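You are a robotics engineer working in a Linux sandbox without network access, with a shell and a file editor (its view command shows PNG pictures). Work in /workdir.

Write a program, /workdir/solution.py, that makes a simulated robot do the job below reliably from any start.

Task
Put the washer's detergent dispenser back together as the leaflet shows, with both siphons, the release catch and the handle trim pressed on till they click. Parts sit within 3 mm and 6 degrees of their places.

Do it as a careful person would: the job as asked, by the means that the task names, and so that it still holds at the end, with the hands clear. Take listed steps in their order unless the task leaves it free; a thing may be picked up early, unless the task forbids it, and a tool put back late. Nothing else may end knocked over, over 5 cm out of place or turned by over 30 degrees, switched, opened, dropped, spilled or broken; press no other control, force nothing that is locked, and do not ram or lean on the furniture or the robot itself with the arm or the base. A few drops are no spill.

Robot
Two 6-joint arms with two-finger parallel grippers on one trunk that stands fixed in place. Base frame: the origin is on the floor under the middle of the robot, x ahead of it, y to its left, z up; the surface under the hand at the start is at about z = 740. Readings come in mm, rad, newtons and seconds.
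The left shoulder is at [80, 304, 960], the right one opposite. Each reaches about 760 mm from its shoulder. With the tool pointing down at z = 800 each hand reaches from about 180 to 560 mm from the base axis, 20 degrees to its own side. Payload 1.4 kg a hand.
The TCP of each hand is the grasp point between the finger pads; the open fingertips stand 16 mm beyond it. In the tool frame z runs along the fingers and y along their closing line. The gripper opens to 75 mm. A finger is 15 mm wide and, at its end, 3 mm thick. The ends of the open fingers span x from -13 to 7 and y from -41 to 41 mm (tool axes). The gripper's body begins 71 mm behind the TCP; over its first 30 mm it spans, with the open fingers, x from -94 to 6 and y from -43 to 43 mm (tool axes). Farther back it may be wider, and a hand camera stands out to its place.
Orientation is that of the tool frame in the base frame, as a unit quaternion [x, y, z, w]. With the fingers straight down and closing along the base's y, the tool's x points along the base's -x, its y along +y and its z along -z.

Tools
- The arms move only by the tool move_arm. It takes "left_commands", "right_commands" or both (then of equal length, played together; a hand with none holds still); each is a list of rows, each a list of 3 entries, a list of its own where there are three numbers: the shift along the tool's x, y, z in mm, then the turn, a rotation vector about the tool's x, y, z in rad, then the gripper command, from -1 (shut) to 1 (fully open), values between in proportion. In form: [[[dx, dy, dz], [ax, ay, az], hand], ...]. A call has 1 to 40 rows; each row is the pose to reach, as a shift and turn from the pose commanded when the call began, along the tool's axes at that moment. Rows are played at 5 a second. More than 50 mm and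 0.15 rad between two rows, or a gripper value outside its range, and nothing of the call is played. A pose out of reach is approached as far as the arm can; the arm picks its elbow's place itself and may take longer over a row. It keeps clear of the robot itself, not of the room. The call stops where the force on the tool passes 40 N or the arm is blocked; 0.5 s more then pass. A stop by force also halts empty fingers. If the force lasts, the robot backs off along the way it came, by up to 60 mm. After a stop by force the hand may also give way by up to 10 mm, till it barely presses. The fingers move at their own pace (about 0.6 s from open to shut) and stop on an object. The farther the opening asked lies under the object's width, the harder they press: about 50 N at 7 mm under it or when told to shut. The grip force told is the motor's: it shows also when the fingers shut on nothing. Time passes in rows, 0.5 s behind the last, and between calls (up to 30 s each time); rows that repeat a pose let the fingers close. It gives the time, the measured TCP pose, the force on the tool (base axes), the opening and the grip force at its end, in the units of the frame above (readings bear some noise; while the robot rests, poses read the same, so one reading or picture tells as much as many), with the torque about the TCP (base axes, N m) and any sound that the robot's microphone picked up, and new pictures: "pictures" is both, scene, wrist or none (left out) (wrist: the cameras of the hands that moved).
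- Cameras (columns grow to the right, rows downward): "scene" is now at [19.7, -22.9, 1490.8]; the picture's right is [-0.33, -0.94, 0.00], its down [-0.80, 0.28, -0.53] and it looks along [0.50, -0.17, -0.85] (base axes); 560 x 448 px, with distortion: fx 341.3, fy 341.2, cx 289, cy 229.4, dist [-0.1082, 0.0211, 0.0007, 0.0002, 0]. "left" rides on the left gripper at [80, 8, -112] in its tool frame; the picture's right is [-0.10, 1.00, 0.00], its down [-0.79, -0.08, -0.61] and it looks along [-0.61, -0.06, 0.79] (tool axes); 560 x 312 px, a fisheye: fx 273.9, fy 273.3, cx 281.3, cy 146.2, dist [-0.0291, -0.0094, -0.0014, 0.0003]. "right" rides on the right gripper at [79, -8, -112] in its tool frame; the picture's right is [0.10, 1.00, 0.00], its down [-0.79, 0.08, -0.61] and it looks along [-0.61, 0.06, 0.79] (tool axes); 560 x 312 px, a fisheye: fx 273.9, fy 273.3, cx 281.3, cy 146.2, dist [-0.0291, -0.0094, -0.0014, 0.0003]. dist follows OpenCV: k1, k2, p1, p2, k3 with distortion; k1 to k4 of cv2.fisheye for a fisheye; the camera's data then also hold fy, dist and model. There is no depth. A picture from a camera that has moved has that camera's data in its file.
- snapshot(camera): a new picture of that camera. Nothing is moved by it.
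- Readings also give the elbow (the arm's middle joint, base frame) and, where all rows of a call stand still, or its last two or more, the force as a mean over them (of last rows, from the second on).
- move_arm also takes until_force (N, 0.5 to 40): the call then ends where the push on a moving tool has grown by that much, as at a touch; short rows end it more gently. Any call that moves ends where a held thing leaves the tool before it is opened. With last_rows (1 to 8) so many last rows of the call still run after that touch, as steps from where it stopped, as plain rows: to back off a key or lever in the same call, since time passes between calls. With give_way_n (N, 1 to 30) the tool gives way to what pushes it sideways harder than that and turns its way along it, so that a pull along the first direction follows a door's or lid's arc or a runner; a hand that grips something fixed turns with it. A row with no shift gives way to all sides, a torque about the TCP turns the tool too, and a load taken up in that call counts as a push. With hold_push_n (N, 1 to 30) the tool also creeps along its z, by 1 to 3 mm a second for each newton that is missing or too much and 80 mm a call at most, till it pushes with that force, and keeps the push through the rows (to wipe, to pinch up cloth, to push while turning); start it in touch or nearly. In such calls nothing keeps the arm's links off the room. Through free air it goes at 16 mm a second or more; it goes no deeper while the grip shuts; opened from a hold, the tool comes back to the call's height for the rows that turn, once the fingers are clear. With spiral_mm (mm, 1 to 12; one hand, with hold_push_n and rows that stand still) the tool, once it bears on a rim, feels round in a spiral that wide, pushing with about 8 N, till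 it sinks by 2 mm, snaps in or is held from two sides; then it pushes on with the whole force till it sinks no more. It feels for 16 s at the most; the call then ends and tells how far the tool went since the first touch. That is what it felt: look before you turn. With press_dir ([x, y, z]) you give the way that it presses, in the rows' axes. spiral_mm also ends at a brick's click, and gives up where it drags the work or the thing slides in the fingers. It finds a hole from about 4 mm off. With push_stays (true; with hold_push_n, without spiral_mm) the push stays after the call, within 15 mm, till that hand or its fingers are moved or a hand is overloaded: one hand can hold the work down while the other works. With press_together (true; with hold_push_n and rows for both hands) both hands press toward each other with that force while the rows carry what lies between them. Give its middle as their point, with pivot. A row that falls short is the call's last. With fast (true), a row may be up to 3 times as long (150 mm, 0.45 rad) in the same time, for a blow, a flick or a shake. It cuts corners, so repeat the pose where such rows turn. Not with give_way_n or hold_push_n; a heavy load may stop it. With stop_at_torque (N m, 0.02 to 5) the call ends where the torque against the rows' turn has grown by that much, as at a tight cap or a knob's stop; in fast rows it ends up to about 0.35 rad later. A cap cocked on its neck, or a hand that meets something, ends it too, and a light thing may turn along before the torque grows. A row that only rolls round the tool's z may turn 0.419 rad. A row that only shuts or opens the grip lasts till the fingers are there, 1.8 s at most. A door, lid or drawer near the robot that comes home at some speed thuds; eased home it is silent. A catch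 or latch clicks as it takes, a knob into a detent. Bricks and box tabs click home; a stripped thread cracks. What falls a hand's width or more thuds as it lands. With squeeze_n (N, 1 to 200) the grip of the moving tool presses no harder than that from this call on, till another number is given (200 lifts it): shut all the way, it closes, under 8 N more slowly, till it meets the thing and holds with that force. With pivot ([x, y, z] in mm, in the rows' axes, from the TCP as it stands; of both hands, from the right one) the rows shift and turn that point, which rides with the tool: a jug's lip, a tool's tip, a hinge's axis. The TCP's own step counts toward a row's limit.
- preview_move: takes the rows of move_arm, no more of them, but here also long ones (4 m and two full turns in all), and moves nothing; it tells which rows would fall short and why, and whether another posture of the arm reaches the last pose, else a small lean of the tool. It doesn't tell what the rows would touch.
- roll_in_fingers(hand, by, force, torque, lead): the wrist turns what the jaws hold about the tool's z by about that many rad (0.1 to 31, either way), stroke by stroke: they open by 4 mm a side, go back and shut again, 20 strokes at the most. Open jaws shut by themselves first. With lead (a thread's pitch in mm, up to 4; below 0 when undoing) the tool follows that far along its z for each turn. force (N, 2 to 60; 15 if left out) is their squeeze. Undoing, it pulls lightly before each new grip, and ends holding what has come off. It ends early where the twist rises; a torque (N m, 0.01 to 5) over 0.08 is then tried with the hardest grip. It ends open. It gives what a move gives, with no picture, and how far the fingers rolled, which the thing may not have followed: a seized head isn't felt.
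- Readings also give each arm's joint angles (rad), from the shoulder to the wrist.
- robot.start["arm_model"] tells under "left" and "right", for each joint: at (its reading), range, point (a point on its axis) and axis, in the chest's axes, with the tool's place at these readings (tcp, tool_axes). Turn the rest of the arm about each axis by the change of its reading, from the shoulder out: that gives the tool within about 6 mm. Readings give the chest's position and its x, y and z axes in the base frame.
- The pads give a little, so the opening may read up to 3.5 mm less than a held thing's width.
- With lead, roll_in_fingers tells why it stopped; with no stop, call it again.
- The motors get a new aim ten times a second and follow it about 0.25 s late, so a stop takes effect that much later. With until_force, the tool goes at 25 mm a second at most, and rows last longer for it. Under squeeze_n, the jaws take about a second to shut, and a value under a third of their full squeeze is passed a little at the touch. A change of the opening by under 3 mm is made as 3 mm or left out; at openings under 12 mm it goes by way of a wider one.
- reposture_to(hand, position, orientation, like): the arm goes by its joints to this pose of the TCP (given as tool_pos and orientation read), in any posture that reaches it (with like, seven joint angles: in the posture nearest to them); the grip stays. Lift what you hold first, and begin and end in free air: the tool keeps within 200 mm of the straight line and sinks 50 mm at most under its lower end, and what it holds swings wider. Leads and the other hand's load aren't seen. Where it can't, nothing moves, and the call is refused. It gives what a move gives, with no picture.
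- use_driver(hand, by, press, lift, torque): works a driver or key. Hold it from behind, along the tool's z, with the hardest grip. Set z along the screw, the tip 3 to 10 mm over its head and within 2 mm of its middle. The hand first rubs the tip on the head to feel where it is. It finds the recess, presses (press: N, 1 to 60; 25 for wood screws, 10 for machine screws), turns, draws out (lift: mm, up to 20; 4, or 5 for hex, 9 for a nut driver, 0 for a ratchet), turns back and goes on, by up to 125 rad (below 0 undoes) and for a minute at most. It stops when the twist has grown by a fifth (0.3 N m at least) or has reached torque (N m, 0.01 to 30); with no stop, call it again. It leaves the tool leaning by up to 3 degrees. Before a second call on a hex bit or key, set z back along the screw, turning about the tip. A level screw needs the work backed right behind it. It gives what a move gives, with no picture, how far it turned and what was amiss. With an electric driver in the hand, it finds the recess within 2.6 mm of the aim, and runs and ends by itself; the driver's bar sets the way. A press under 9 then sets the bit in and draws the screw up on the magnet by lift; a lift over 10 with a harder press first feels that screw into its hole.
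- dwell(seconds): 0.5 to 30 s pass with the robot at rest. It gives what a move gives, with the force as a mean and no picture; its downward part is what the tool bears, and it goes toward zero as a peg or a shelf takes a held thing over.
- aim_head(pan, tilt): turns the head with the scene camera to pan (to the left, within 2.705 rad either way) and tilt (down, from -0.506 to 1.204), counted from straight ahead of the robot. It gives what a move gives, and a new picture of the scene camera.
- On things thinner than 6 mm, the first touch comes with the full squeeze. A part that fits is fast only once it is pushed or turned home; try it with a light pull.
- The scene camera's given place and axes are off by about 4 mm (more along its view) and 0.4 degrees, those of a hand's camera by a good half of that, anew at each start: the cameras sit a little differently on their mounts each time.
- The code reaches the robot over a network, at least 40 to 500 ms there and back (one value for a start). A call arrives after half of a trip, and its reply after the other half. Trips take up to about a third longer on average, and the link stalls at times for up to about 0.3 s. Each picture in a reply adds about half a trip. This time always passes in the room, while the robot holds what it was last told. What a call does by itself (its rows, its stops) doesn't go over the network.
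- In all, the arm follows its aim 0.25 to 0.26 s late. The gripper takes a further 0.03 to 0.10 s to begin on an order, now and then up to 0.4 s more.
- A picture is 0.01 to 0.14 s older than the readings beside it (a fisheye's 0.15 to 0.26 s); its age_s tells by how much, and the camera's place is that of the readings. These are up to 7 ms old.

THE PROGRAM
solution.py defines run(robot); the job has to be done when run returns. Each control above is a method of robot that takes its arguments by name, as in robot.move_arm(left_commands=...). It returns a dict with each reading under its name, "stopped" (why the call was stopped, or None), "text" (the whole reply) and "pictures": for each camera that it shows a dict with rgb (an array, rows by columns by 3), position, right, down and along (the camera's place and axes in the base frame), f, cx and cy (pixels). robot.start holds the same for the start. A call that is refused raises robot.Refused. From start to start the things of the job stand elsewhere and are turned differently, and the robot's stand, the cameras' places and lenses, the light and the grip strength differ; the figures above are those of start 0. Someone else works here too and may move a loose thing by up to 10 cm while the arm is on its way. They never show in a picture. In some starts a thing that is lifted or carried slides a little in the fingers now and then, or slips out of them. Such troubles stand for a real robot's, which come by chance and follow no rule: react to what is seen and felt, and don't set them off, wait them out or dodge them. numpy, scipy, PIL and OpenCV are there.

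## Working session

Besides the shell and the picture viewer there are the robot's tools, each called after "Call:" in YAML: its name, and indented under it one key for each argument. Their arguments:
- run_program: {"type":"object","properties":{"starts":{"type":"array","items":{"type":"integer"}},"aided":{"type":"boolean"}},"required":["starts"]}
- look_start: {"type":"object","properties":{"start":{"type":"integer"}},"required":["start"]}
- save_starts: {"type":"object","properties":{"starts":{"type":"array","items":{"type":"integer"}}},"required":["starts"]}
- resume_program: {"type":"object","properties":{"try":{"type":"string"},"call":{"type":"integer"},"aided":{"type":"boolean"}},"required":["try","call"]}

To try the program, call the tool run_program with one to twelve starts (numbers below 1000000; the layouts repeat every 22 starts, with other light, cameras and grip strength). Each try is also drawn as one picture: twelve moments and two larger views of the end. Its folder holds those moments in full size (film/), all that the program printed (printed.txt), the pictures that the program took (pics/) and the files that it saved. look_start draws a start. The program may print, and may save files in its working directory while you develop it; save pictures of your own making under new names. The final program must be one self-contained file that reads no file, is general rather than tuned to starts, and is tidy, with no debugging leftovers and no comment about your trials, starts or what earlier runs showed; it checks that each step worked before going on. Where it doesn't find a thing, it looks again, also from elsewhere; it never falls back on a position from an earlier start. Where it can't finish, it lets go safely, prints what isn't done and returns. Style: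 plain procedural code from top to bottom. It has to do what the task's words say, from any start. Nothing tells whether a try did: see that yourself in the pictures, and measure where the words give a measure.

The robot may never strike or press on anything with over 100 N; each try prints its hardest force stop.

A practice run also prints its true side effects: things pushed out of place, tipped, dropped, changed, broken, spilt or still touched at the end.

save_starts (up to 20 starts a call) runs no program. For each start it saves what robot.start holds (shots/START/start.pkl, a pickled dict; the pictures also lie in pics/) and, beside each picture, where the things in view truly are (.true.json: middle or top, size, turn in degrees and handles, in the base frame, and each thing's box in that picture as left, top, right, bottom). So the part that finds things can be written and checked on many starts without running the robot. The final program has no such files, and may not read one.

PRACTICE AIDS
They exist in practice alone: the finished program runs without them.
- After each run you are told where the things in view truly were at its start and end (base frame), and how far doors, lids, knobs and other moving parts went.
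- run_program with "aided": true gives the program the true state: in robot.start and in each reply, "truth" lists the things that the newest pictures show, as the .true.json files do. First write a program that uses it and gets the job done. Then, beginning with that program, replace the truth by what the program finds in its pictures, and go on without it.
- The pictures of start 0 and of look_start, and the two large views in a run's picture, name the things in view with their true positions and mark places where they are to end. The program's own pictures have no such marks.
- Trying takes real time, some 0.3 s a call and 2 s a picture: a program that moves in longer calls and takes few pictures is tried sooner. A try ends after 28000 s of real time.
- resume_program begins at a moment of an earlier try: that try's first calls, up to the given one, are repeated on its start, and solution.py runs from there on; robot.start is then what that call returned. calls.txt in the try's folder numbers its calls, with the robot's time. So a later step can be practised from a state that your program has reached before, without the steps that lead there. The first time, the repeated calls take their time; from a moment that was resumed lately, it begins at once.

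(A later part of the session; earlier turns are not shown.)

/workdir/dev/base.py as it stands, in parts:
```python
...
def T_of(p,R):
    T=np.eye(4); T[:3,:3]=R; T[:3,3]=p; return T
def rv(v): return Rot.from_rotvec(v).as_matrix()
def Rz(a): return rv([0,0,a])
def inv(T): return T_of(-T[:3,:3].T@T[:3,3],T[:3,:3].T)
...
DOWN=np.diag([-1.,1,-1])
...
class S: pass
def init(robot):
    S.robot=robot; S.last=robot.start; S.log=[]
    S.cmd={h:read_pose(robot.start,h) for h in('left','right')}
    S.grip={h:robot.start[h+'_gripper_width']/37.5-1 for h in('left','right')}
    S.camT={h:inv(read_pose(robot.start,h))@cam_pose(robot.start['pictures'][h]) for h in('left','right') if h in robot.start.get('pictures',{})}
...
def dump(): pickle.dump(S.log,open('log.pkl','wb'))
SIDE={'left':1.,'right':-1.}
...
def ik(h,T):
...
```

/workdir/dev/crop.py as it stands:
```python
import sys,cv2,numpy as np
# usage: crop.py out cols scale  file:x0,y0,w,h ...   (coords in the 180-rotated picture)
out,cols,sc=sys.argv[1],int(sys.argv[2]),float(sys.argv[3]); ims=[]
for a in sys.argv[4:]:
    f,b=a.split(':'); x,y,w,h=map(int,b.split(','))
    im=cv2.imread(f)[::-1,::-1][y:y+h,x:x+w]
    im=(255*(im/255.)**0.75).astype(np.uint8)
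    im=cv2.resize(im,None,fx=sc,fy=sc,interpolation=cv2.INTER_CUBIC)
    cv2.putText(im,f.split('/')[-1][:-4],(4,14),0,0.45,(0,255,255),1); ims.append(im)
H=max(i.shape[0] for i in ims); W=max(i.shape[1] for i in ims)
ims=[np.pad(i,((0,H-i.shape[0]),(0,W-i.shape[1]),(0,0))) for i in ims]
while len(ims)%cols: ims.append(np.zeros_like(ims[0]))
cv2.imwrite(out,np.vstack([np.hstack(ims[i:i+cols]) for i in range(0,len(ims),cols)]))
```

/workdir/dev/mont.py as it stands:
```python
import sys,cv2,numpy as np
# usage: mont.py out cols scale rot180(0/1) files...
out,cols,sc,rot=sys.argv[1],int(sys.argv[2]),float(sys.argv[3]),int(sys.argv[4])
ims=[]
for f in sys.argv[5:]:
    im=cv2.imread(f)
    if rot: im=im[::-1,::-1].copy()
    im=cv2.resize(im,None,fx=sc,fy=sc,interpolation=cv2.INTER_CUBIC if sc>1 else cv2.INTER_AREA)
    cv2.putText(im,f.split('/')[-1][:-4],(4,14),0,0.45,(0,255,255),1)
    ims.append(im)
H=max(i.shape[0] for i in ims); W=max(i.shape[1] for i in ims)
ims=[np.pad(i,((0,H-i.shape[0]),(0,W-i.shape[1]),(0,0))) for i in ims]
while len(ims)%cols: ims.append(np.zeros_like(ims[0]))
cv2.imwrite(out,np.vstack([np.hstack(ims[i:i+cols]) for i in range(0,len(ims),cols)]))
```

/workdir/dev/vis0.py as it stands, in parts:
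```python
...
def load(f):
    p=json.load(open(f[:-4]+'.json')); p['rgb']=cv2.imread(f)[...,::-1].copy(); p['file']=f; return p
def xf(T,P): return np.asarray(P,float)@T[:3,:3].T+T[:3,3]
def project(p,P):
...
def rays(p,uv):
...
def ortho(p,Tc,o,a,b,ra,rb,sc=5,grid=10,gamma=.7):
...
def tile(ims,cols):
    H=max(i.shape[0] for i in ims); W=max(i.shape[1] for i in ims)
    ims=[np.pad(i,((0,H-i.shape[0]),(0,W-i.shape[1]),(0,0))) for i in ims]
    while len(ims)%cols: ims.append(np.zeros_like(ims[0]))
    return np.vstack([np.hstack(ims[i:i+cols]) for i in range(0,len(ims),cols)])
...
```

View /workdir/tmp/a.png

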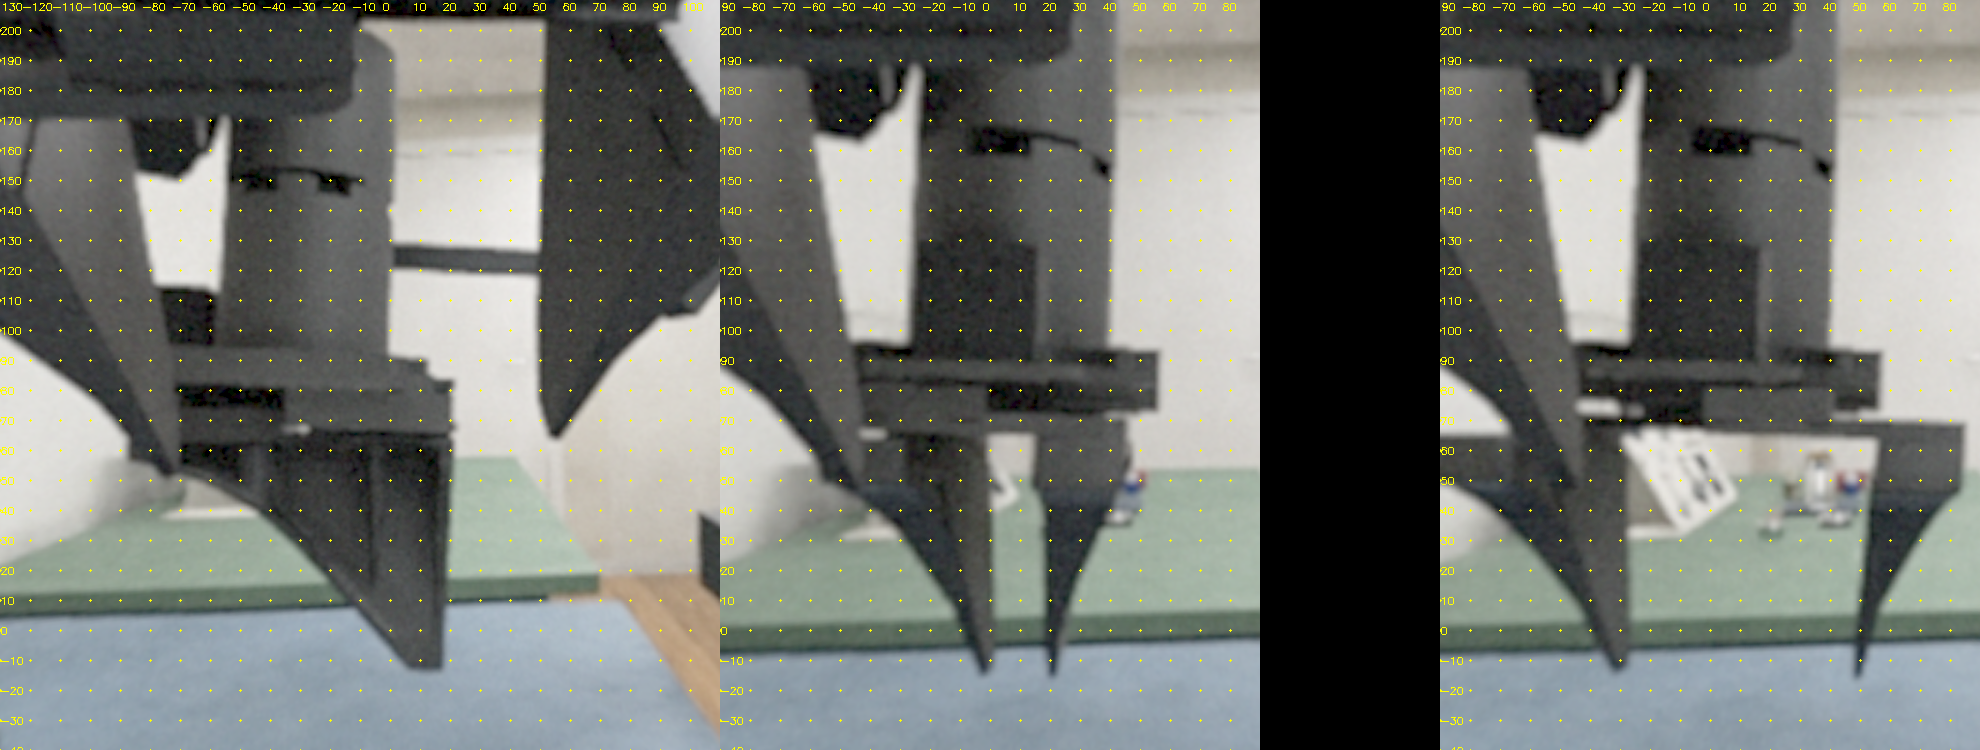

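```bash
cd /workdir
cat > tmp/f5.py <<'EOF'
exec(open('dev/eng0.py').read())
from scipy.optimize import least_squares
views,par=pickle.load(open('tmp/poses2.pkl','rb'))
# posts by silhouette comparison
def chroma(p):
    l=np.log(p['rgb'].astype(np.float32)+8); return l
for name,x0,ch in (('blue',[11,55,4.5,32,8,4],2),('green',[55.25,59,4.5,32,8,4],1)):
    data=[]
    for i,(p,T) in enumerate(views):
        if (name=='blue' and i in (0,1,2,3,4,5,6,8,9,10)) or (name=='green' and i in(1,3,4)):
            c=project(p,xf(T,[x0[0],x0[1],18])).astype(int)
            U,V=np.meshgrid(np.arange(c[0]-22,c[0]+23),np.arange(max(c[1]-22,0),c[1]+28)); l=chroma(p)[V,U]
            L=l[...,ch]-l[...,0]; bg=np.median(L); 
            if name=='green' and i!=3: w=(np.hypot(*(np.stack([U,V],-1)-project(p,xf(T,[x0[0],x0[1],31]))).transpose(2,0,1))<9)
            else: w=np.ones(U.shape)
            data.append((inv(T)[:3,3],rays(p,np.stack([U,V],-1))@T[:3,:3],np.clip((L-bg)/.55,0,1),w))
    def res(x):
        R=[]
        for e,d,L,w in data:
            m=np.full(L.shape,-9.)
            for r,z0,z1 in((x[2],3,x[3]),(x[4],3,x[5])):
                for z in np.linspace(z0,z1,30 if z1>10 else 2):
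                    q=e+d*((z-e[2])/d[...,2])[...,None]; m=np.maximum(m,r-np.hypot(q[...,0]-x[0],q[...,1]-x[1]))
            R.append(((1/(1+np.exp(-m/.35))-L)*w).ravel())
        return np.concatenate(R)
    print(name,least_squares(res,x0,loss='soft_l1',f_scale=.3,diff_step=1e-3).x)
X,Y,Z=np.eye(3)
def avg(idx,*a): return np.median([ortho(*views[i],*a) for i in idx],0).astype(np.uint8)
ims=[avg([1,2,4,6,8,9,10],[0,0,49],X,Y,(-60,-20),(65,100),8,5),avg([1,4,5,8,9,10],[0,0,50],X,Y,(-20,45),(-15,20),8,5),avg([2,5,9,10],[-72,0,0],Y,Z,(30,60),(0,52),8,5),avg([1,4],[72,0,0],Y,Z,(0,30),(0,52),8,5)]
cv2.imwrite('tmp/a.png',np.hstack([tile([i],1) if i.shape[0]==416 else np.pad(i,((0,416-i.shape[0]),(0,0),(0,0))) for i in ims]))
EOF
python3 tmp/f5.py
```

```text
blue [11.26 51.81  4.67 35.02  7.33  8.52]
green [55.16 55.81  4.08 35.26  7.18  7.42]
```

View /workdir/tmp/a.png

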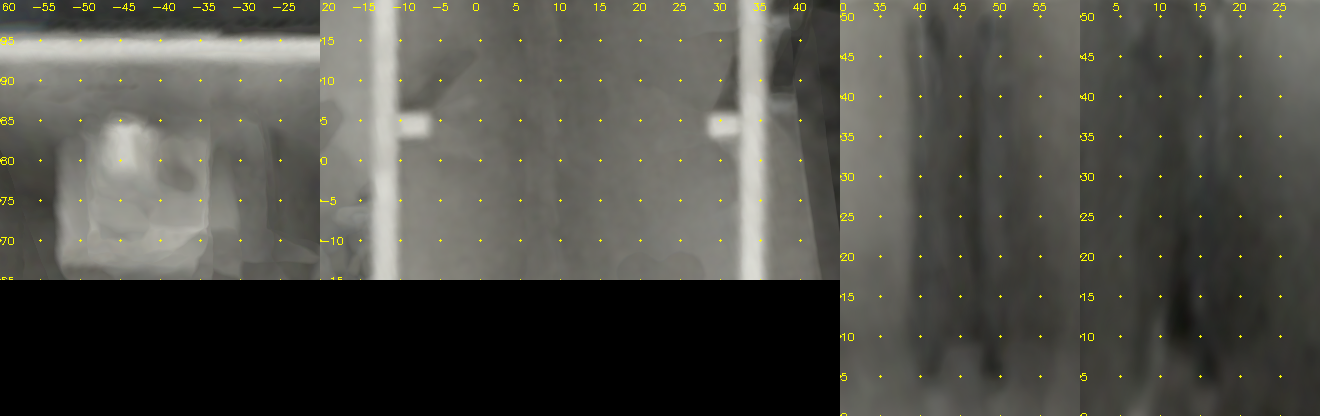

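```bash
cd /workdir
python3 - <<'EOF'
exec(open('dev/vis0.py').read())
for s in range(22):
    st=pickle.load(open(f'shots/{s}/start.pkl','rb'))
    print(s,st['left_tool_pos'],st['right_tool_pos'],st['head pan, tilt'],st['chest position'],st['pictures']['scene']['f'])
EOF
cat >> dev/base.py <<'EOF'
def fkq(h,q):
    s=SIDE[h]; az=-s*q[0]; lean=np.pi-q[1]-q[2]-q[3]; a=q[1]+q[2]
    r=20+264*np.sin(q[1])+245*np.sin(a)-60*np.cos(a)+74*np.sin(lean); z=264*np.cos(q[1])+245*np.cos(a)+60*np.sin(a)-74*np.cos(lean)
    R=Rz(az)@rv([0,-lean,0])@rv([s*(q[4]-np.pi/2),0,0])@DOWN@Rz(-s*q[5])
    return T_of(np.array([60+r*np.cos(az),300*s+r*np.sin(az),960+z])+R@[44,0,166.3],R)
def jrows(h,T1,n):
    q0=ik(h,S.cmd[h])[0]; q1=ik(h,T1)[0]; rows=[]
    for i in range(1,n+1):
        u=i/n; D=inv(S.cmd[h])@fkq(h,q0+(q1-q0)*(u*.5+.5*(3*u*u-2*u**3))); rows.append([list(D[:3,3]),list(Rot.from_matrix(D[:3,:3]).as_rotvec()),S.grip[h]])
    S.cmd[h]=T1
    return rows+[rows[-1]]*2
EOF
cat > dev/e5.py <<'EOF'
def run(robot):
    init(robot)
    q=np.array([-1.15,-0.25,1.95,1.44,np.pi/2,0])
    T={h:fkq(h,q) for h in SIDE}
    r=robot.move_arm(left_commands=jrows('left',T['left'],24),right_commands=jrows('right',T['right'],24),pictures='scene')
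    pickle.dump(r,open('park.pkl','wb'))
    if 'reach' in r['text'] or r['stopped']: print(r['text'])
EOF
cat dev/base.py dev/e5.py > solution.py; python3 - <<'EOF'
exec(open('/workdir/dev/base.py').read())
q=np.array([-1.15,-0.25,1.95,1.44,np.pi/2,0])
for h in SIDE:
    print(fkq(h,q)[:3,3]); q2=q+np.random.uniform(-.3,.3,6); print(ik(h,fkq(h,q2))[0]-q2)
EOF
```

```text
0 [310.8, 363.5, 991.2] [322.0, -399.4, 969.8] [-0.335, 1.012] [0.2, 0.1, 959.9] 341.3
1 [348.9, 189.2, 969.7] [321.7, -90.2, 969.5] [0.129, 0.974] [0.1, 0.1, 960.1] 292.5
2 [314.8, 346.3, 968.7] [289.1, -316.0, 1022.7] [-0.262, 0.846] [-0.2, -0.1, 960.2] 262.6
3 [316.3, 105.5, 970.2] [261.8, -467.1, 968.6] [0.141, 1.061] [0.1, 0.2, 959.9] 254.3
4 [255.3, 466.5, 1007.2] [263.7, -457.8, 1002.8] [0.216, 0.848] [0.1, -0.1, 960.0] 283.1
5 [322.9, 226.6, 969.2] [296.5, -407.7, 966.9] [0.152, 0.927] [-0.0, 0.1, 960.0] 257.3
6 [305.5, 378.5, 968.1] [185.6, -525.4, 1002.3] [-0.119, 1.201] [0.2, 0.1, 960.0] 256.0
7 [341.2, 276.8, 992.3] [291.5, -418.2, 968.8] [0.195, 1.038] [-0.0, 0.2, 960.0] 286.8
8 [293.1, 155.0, 969.9] [312.2, -121.2, 994.0] [0.11, 1.038] [0.2, 0.1, 959.9] 261.4
9 [322.4, 91.1, 969.2] [300.5, -148.8, 1005.9] [-0.037, 0.993] [0.0, 0.0, 960.1] 257.8
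10 [347.6, 191.7, 969.7] [280.3, -438.6, 1022.6] [-0.061, 0.887] [-0.0, -0.0, 960.0] 281.2
11 [322.4, 226.5, 969.3] [290.1, -412.6, 966.9] [0.443, 1.065] [0.1, 0.1, 960.0] 290.6
12 [269.4, 373.8, 1005.7] [315.7, -349.4, 967.0] [0.503, 1.073] [0.0, 0.1, 959.8] 258.5
13 [256.3, 95.8, 1008.8] [266.9, -455.6, 1011.2] [-0.021, 1.051] [-0.1, -0.1, 959.9] 274.8
14 [324.4, 344.3, 1010.7] [314.4, -365.2, 971.3] [0.611, 1.019] [0.1, -0.1, 959.9] 283.2
15 [312.4, 122.0, 969.6] [257.6, -465.7, 1010.7] [0.01, 1.009] [-0.0, 0.0, 959.9] 327.5
16 [265.2, 464.0, 1014.9] [305.8, -133.4, 1016.7] [-0.073, 0.852] [0.1, 0.2, 960.1] 274.1
17 [273.1, 443.7, 966.9] [303.9, -137.2, 969.7] [-0.061, 1.038] [-0.1, -0.2, 960.0] 284.0
18 [284.7, 426.3, 999.8] [322.8, -232.3, 970.9] [-0.033, 0.979] [0.2, -0.0, 960.2] 294.0
19 [321.3, 232.1, 969.8] [281.2, -440.1, 967.9] [0.22, 1.004] [-0.1, 0.0, 960.0] 290.7
20 [264.5, 65.4, 970.2] [250.6, -475.7, 967.9] [-0.059, 1.014] [0.0, 0.1, 960.0] 335.9
21 [264.8, 398.8, 970.5] [314.9, -348.9, 967.1] [0.506, 1.051] [0.1, -0.1, 959.8] 284.5
[ 126.07556951  447.64565846 1003.35609489]
[ 0.00000000e+00 -1.66533454e-16  4.44089210e-16  0.00000000e+00
 -2.22044605e-16  1.66533454e-16]
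[ 126.07556951 -447.64565846 1003.35609489]
[ 0.00000000e+00 -1.11022302e-16  0.00000000e+00  0.00000000e+00
  0.00000000e+00  1.11022302e-16]
```

```bash
cd /workdir; sed -i 's/q=np.array(\[-1.15,-0.25,1.95,1.44,np.pi\/2,0\])/q=np.array([-1.2,-0.08,1.8,1.42,np.pi\/2,0])/' dev/e5.py; cat dev/base.py dev/e5.py > solution.py
```

```text
(no output)
```

Call:
run_program:
  starts: [100,101,102,103,104,105,106,107,108,109,110]
  aided: true

```text
start 100: the program ran to its end; ended at 6 s after 1 calls; force stops 0; side effects: none; picture: runs/009_start100/film.png
truly, at the start (base frame, mm): detergent dispenser middle [303.0, 277.0, 765.0], turned -93.0 degrees; gel flap middle [389.0, 535.0, 779.0], turned -85.0 degrees; bleach baffle middle [398.0, 435.0, 779.0], turned -85.0 degrees; softener cover middle [355.0, 57.0, 753.0], turned -82.0 degrees; front panel middle [640.0, 479.0, 776.0], turned 92.0 degrees; blue siphon middle [523.0, -9.0, 749.0], turned 84.0 degrees; green siphon middle [504.0, 90.0, 749.0], turned -23.0 degrees; release catch middle [314.0, 156.0, 751.0], turned 56.0 degrees; handle trim middle [606.0, -16.0, 747.0], turned -144.0 degrees; slotted rest middle [433.0, 489.0, 750.0], turned -85.0 degrees; drying mat middle [520.0, 250.0, 741.0], turned -90.0 degrees
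truly, at the end (base frame, mm): detergent dispenser middle [303.0, 277.0, 765.0], turned -93.0 degrees; gel flap middle [389.0, 535.0, 779.0], turned -85.0 degrees; bleach baffle middle [398.0, 435.0, 779.0], turned -85.0 degrees; softener cover middle [355.0, 57.0, 753.0], turned -82.0 degrees; front panel middle [640.0, 479.0, 776.0], turned 92.0 degrees; blue siphon middle [523.0, -9.0, 749.0], turned 84.0 degrees; green siphon middle [504.0, 90.0, 749.0], turned -23.0 degrees; release catch middle [314.0, 156.0, 751.0], turned 56.0 degrees; handle trim middle [606.0, -16.0, 747.0], turned -144.0 degrees; slotted rest middle [433.0, 489.0, 750.0], turned -85.0 degrees

start 101: the program ran to its end; ended at 6 s after 1 calls; force stops 0; side effects: none; picture: runs/009_start101/film.png
truly, at the start (base frame, mm): detergent dispenser middle [596.0, -6.0, 768.0], turned -94.0 degrees; gel flap middle [527.0, 332.0, 779.0], turned -106.0 degrees; bleach baffle middle [499.0, 236.0, 779.0], turned -106.0 degrees; softener cover middle [631.0, -357.0, 753.0], turned -173.0 degrees; front panel middle [394.0, 241.0, 779.0], turned 20.0 degrees; blue siphon middle [382.0, -48.0, 749.0], turned -155.0 degrees; green siphon middle [448.0, -259.0, 749.0], turned 47.0 degrees; release catch middle [694.0, -168.0, 751.0], turned -152.0 degrees; handle trim middle [342.0, -97.0, 747.0], turned -11.0 degrees; slotted rest middle [551.0, 272.0, 750.0], turned -106.0 degrees
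truly, at the end (base frame, mm): detergent dispenser middle [596.0, -6.0, 768.0], turned -94.0 degrees; gel flap middle [527.0, 332.0, 779.0], turned -106.0 degrees; bleach baffle middle [499.0, 236.0, 779.0], turned -106.0 degrees; softener cover middle [631.0, -357.0, 753.0], turned -173.0 degrees; front panel middle [394.0, 241.0, 779.0], turned 20.0 degrees; blue siphon middle [382.0, -48.0, 749.0], turned -155.0 degrees; green siphon middle [448.0, -259.0, 749.0], turned 47.0 degrees; release catch middle [694.0, -168.0, 751.0], turned -152.0 degrees; handle trim middle [342.0, -97.0, 747.0], turned -11.0 degrees

start 102: the program ran to its end; ended at 6 s after 1 calls; force stops 0; side effects: none; picture: runs/009_start102/film.png
truly, at the start (base frame, mm): detergent dispenser middle [542.0, 242.0, 768.0], turned -88.0 degrees; gel flap middle [528.0, 570.0, 779.0], turned -124.0 degrees; bleach baffle middle [472.0, 487.0, 779.0], turned -124.0 degrees; softener cover middle [654.0, 10.0, 753.0], turned 53.0 degrees; front panel middle [307.0, 285.0, 776.0], turned -81.0 degrees; blue siphon middle [549.0, -13.0, 749.0], turned -159.0 degrees; green siphon middle [337.0, -99.0, 749.0], turned 13.0 degrees; release catch middle [711.0, -89.0, 751.0], turned 67.0 degrees; handle trim middle [477.0, 64.0, 747.0], turned 134.0 degrees; drying mat middle [532.0, 242.0, 741.0], turned -88.0 degrees; slotted rest middle [533.0, 506.0, 750.0], turned -124.0 degrees
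truly, at the end (base frame, mm): detergent dispenser middle [542.0, 242.0, 768.0], turned -88.0 degrees; gel flap middle [528.0, 570.0, 779.0], turned -124.0 degrees; bleach baffle middle [472.0, 487.0, 779.0], turned -124.0 degrees; softener cover middle [654.0, 10.0, 753.0], turned 53.0 degrees; front panel middle [307.0, 285.0, 776.0], turned -81.0 degrees; blue siphon middle [549.0, -13.0, 749.0], turned -159.0 degrees; green siphon middle [337.0, -99.0, 749.0], turned 13.0 degrees; release catch middle [711.0, -89.0, 751.0], turned 67.0 degrees; handle trim middle [477.0, 64.0, 747.0], turned 134.0 degrees

start 103: the program ran to its end; ended at 6 s after 1 calls; force stops 0; side effects: none; picture: runs/009_start103/film.png
truly, at the start (base frame, mm): detergent dispenser middle [557.0, -8.0, 768.0], turned -94.0 degrees; gel flap middle [480.0, 361.0, 779.0], turned -112.0 degrees; bleach baffle middle [442.0, 268.0, 779.0], turned -112.0 degrees; softener cover middle [566.0, -413.0, 753.0], turned -58.0 degrees; front panel middle [566.0, 216.0, 781.0], turned 162.0 degrees; blue siphon middle [373.0, -158.0, 749.0], turned 33.0 degrees; green siphon middle [462.0, -312.0, 749.0], turned -51.0 degrees; release catch middle [712.0, -226.0, 751.0], turned -63.0 degrees; handle trim middle [504.0, -228.0, 747.0], turned -22.0 degrees; slotted rest middle [498.0, 299.0, 750.0], turned -112.0 degrees; drying mat middle [547.0, -8.0, 741.0], turned -94.0 degrees
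truly, at the end (base frame, mm): detergent dispenser middle [557.0, -8.0, 768.0], turned -94.0 degrees; gel flap middle [480.0, 361.0, 779.0], turned -112.0 degrees; bleach baffle middle [442.0, 268.0, 779.0], turned -112.0 degrees; softener cover middle [566.0, -413.0, 753.0], turned -58.0 degrees; front panel middle [566.0, 216.0, 781.0], turned 162.0 degrees; blue siphon middle [373.0, -158.0, 749.0], turned 33.0 degrees; green siphon middle [462.0, -312.0, 749.0], turned -51.0 degrees; release catch middle [712.0, -226.0, 751.0], turned -63.0 degrees; handle trim middle [504.0, -228.0, 747.0], turned -22.0 degrees

start 104: the program ran to its end; ended at 6 s after 1 calls; force stops 0; side effects: none; picture: runs/009_start104/film.png
truly, at the start (base frame, mm): detergent dispenser middle [587.0, -48.0, 768.0], turned -92.0 degrees; gel flap middle [511.0, 278.0, 779.0], turned -85.0 degrees; bleach baffle middle [519.0, 178.0, 779.0], turned -85.0 degrees; softener cover middle [349.0, -266.0, 753.0], turned 167.0 degrees; front panel middle [375.0, 274.0, 776.0], turned 136.0 degrees; blue siphon middle [367.0, -89.0, 749.0], turned 138.0 degrees; green siphon middle [557.0, -394.0, 749.0], turned 3.0 degrees; release catch middle [470.0, -325.0, 751.0], turned -53.0 degrees; handle trim middle [374.0, 9.0, 747.0], turned -111.0 degrees; drying mat middle [577.0, -48.0, 741.0], turned -92.0 degrees; slotted rest middle [555.0, 231.0, 750.0], turned -85.0 degrees
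truly, at the end (base frame, mm): detergent dispenser middle [587.0, -48.0, 768.0], turned -92.0 degrees; gel flap middle [511.0, 278.0, 779.0], turned -85.0 degrees; bleach baffle middle [519.0, 178.0, 779.0], turned -85.0 degrees; softener cover middle [349.0, -266.0, 753.0], turned 167.0 degrees; front panel middle [375.0, 274.0, 776.0], turned 136.0 degrees; blue siphon middle [367.0, -89.0, 749.0], turned 138.0 degrees; green siphon middle [557.0, -394.0, 749.0], turned 3.0 degrees; release catch middle [470.0, -325.0, 751.0], turned -53.0 degrees; handle trim middle [374.0, 9.0, 747.0], turned -111.0 degrees

start 105: the program ran to its end; ended at 6 s after 1 calls; force stops 0; side effects: none; picture: runs/009_start105/film.png
truly, at the start (base frame, mm): detergent dispenser middle [622.0, -127.0, 768.0], turned -135.0 degrees; gel flap middle [763.0, 135.0, 779.0], turned -133.0 degrees; bleach baffle middle [695.0, 61.0, 779.0], turned -133.0 degrees; softener cover middle [279.0, -374.0, 753.0], turned -45.0 degrees; front panel middle [552.0, 166.0, 776.0], turned 8.0 degrees; blue siphon middle [519.0, -378.0, 749.0], turned 135.0 degrees; green siphon middle [494.0, -279.0, 749.0], turned 87.0 degrees; release catch middle [283.0, -290.0, 751.0], turned -31.0 degrees; handle trim middle [424.0, 6.0, 747.0], turned 13.0 degrees; drying mat middle [615.0, -120.0, 741.0], turned -135.0 degrees
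truly, at the end (base frame, mm): detergent dispenser middle [622.0, -127.0, 768.0], turned -135.0 degrees; gel flap middle [763.0, 135.0, 779.0], turned -133.0 degrees; bleach baffle middle [695.0, 61.0, 779.0], turned -133.0 degrees; softener cover middle [279.0, -374.0, 753.0], turned -45.0 degrees; front panel middle [552.0, 166.0, 776.0], turned 8.0 degrees; blue siphon middle [519.0, -378.0, 749.0], turned 135.0 degrees; green siphon middle [494.0, -279.0, 749.0], turned 87.0 degrees; release catch middle [283.0, -290.0, 751.0], turned -31.0 degrees; handle trim middle [424.0, 6.0, 747.0], turned 13.0 degrees

start 106: the program ran to its end; ended at 6 s after 1 calls; force stops 0; side effects: none; picture: runs/009_start106/film.png
truly, at the start (base frame, mm): detergent dispenser middle [450.0, 8.0, 767.0], turned -131.0 degrees; gel flap middle [732.0, 12.0, 779.0], turned -132.0 degrees; bleach baffle middle [666.0, -63.0, 779.0], turned -132.0 degrees; softener cover middle [203.0, -208.0, 753.0], turned -50.0 degrees; front panel middle [623.0, 118.0, 776.0], turned -79.0 degrees; blue siphon middle [317.0, -96.0, 749.0], turned -171.0 degrees; green siphon middle [390.0, -332.0, 749.0], turned 99.0 degrees; release catch middle [350.0, -420.0, 751.0], turned 41.0 degrees; handle trim middle [308.0, -234.0, 747.0], turned -128.0 degrees; drying mat middle [544.0, -191.0, 741.0], turned -135.0 degrees
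truly, at the end (base frame, mm): detergent dispenser middle [450.0, 8.0, 767.0], turned -131.0 degrees; gel flap middle [732.0, 12.0, 779.0], turned -132.0 degrees; bleach baffle middle [666.0, -63.0, 779.0], turned -132.0 degrees; softener cover middle [203.0, -208.0, 753.0], turned -50.0 degrees; front panel middle [623.0, 118.0, 776.0], turned -79.0 degrees; blue siphon middle [317.0, -96.0, 749.0], turned -171.0 degrees; green siphon middle [390.0, -332.0, 749.0], turned 99.0 degrees; release catch middle [350.0, -420.0, 751.0], turned 41.0 degrees; handle trim middle [308.0, -234.0, 747.0], turned -128.0 degrees

start 107: the program ran to its end; ended at 6 s after 1 calls; force stops 0; side effects: none; picture: runs/009_start107/film.png
truly, at the start (base frame, mm): detergent dispenser middle [562.0, 73.0, 768.0], turned -93.0 degrees; gel flap middle [441.0, 411.0, 779.0], turned -105.0 degrees; bleach baffle middle [415.0, 314.0, 779.0], turned -105.0 degrees; softener cover middle [659.0, -216.0, 753.0], turned 72.0 degrees; front panel middle [490.0, 304.0, 782.0], turned 106.0 degrees; blue siphon middle [365.0, 202.0, 749.0], turned -162.0 degrees; green siphon middle [495.0, -242.0, 749.0], turned -5.0 degrees; release catch middle [297.0, -119.0, 751.0], turned -105.0 degrees; handle trim middle [506.0, -133.0, 747.0], turned -143.0 degrees; slotted rest middle [467.0, 352.0, 750.0], turned -105.0 degrees; drying mat middle [552.0, 74.0, 741.0], turned -93.0 degrees
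truly, at the end (base frame, mm): detergent dispenser middle [562.0, 73.0, 768.0], turned -93.0 degrees; gel flap middle [441.0, 411.0, 779.0], turned -105.0 degrees; bleach baffle middle [415.0, 314.0, 779.0], turned -105.0 degrees; softener cover middle [659.0, -216.0, 753.0], turned 72.0 degrees; front panel middle [490.0, 304.0, 782.0], turned 106.0 degrees; blue siphon middle [365.0, 202.0, 749.0], turned -162.0 degrees; green siphon middle [495.0, -242.0, 749.0], turned -5.0 degrees; release catch middle [297.0, -119.0, 751.0], turned -105.0 degrees; handle trim middle [506.0, -133.0, 747.0], turned -143.0 degrees; slotted rest middle [467.0, 352.0, 750.0], turned -105.0 degrees

start 108: the program ran to its end; ended at 6 s after 1 calls; force stops 0; side effects: none; picture: runs/009_start108/film.png
truly, at the start (base frame, mm): detergent dispenser middle [583.0, -83.0, 768.0], turned -92.0 degrees; gel flap middle [349.0, 283.0, 779.0], turned -124.0 degrees; bleach baffle middle [293.0, 200.0, 779.0], turned -124.0 degrees; softener cover middle [544.0, -487.0, 753.0], turned 74.0 degrees; front panel middle [456.0, 195.0, 781.0], turned 142.0 degrees; blue siphon middle [412.0, -377.0, 749.0], turned 130.0 degrees; green siphon middle [549.0, -273.0, 749.0], turned -107.0 degrees; release catch middle [490.0, -258.0, 751.0], turned -123.0 degrees; handle trim middle [318.0, -135.0, 747.0], turned 27.0 degrees; slotted rest middle [354.0, 220.0, 750.0], turned -124.0 degrees; drying mat middle [573.0, -82.0, 741.0], turned -92.0 degrees
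truly, at the end (base frame, mm): detergent dispenser middle [583.0, -83.0, 768.0], turned -92.0 degrees; gel flap middle [349.0, 283.0, 779.0], turned -124.0 degrees; bleach baffle middle [293.0, 200.0, 779.0], turned -124.0 degrees; softener cover middle [544.0, -487.0, 753.0], turned 74.0 degrees; front panel middle [456.0, 195.0, 781.0], turned 142.0 degrees; blue siphon middle [412.0, -377.0, 749.0], turned 130.0 degrees; green siphon middle [549.0, -273.0, 749.0], turned -107.0 degrees; release catch middle [490.0, -258.0, 751.0], turned -123.0 degrees; handle trim middle [318.0, -135.0, 747.0], turned 27.0 degrees; slotted rest middle [354.0, 220.0, 750.0], turned -124.0 degrees

start 109: the program ran to its end; ended at 6 s after 1 calls; force stops 0; side effects: none; picture: runs/009_start109/film.png
truly, at the start (base frame, mm): detergent dispenser middle [384.0, 303.0, 767.0], turned -144.0 degrees; gel flap middle [437.0, 598.0, 779.0], turned -91.0 degrees; bleach baffle middle [435.0, 499.0, 779.0], turned -91.0 degrees; softener cover middle [472.0, -66.0, 753.0], turned 146.0 degrees; front panel middle [643.0, 541.0, 776.0], turned -47.0 degrees; blue siphon middle [382.0, 100.0, 749.0], turned -43.0 degrees; green siphon middle [537.0, 100.0, 749.0], turned 77.0 degrees; release catch middle [559.0, 178.0, 751.0], turned -175.0 degrees; handle trim middle [627.0, -76.0, 747.0], turned -109.0 degrees; slotted rest middle [476.0, 548.0, 750.0], turned -91.0 degrees; drying mat middle [570.0, 300.0, 741.0], turned -90.0 degrees
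truly, at the end (base frame, mm): detergent dispenser middle [384.0, 303.0, 767.0], turned -144.0 degrees; gel flap middle [437.0, 598.0, 779.0], turned -91.0 degrees; bleach baffle middle [435.0, 499.0, 779.0], turned -91.0 degrees; softener cover middle [472.0, -66.0, 753.0], turned 146.0 degrees; front panel middle [643.0, 541.0, 776.0], turned -47.0 degrees; blue siphon middle [382.0, 100.0, 749.0], turned -43.0 degrees; green siphon middle [537.0, 100.0, 749.0], turned 77.0 degrees; release catch middle [559.0, 178.0, 751.0], turned -175.0 degrees; handle trim middle [627.0, -76.0, 747.0], turned -109.0 degrees; slotted rest middle [476.0, 548.0, 750.0], turned -91.0 degrees

start 110: the program ran to its end; ended at 6 s after 1 calls; force stops 0; side effects: none; picture: runs/009_start110/film.png
truly, at the start (base frame, mm): detergent dispenser middle [550.0, -244.0, 768.0], turned -140.0 degrees; gel flap middle [689.0, 73.0, 779.0], turned -95.0 degrees; bleach baffle middle [679.0, -26.0, 779.0], turned -95.0 degrees; softener cover middle [268.0, -254.0, 753.0], turned -50.0 degrees; front panel middle [414.0, -39.0, 776.0], turned -84.0 degrees; blue siphon middle [322.0, -203.0, 749.0], turned -49.0 degrees; green siphon middle [482.0, -485.0, 749.0], turned 57.0 degrees; release catch middle [352.0, -275.0, 751.0], turned -170.0 degrees; handle trim middle [371.0, -366.0, 747.0], turned 52.0 degrees; drying mat middle [543.0, -237.0, 741.0], turned -140.0 degrees
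truly, at the end (base frame, mm): detergent dispenser middle [550.0, -244.0, 768.0], turned -140.0 degrees; gel flap middle [689.0, 73.0, 779.0], turned -95.0 degrees; bleach baffle middle [679.0, -26.0, 779.0], turned -95.0 degrees; softener cover middle [268.0, -254.0, 753.0], turned -50.0 degrees; front panel middle [414.0, -39.0, 776.0], turned -84.0 degrees; blue siphon middle [322.0, -203.0, 749.0], turned -49.0 degrees; green siphon middle [482.0, -485.0, 749.0], turned 57.0 degrees; release catch middle [352.0, -275.0, 751.0], turned -170.0 degrees; handle trim middle [371.0, -366.0, 747.0], turned 52.0 degrees
```

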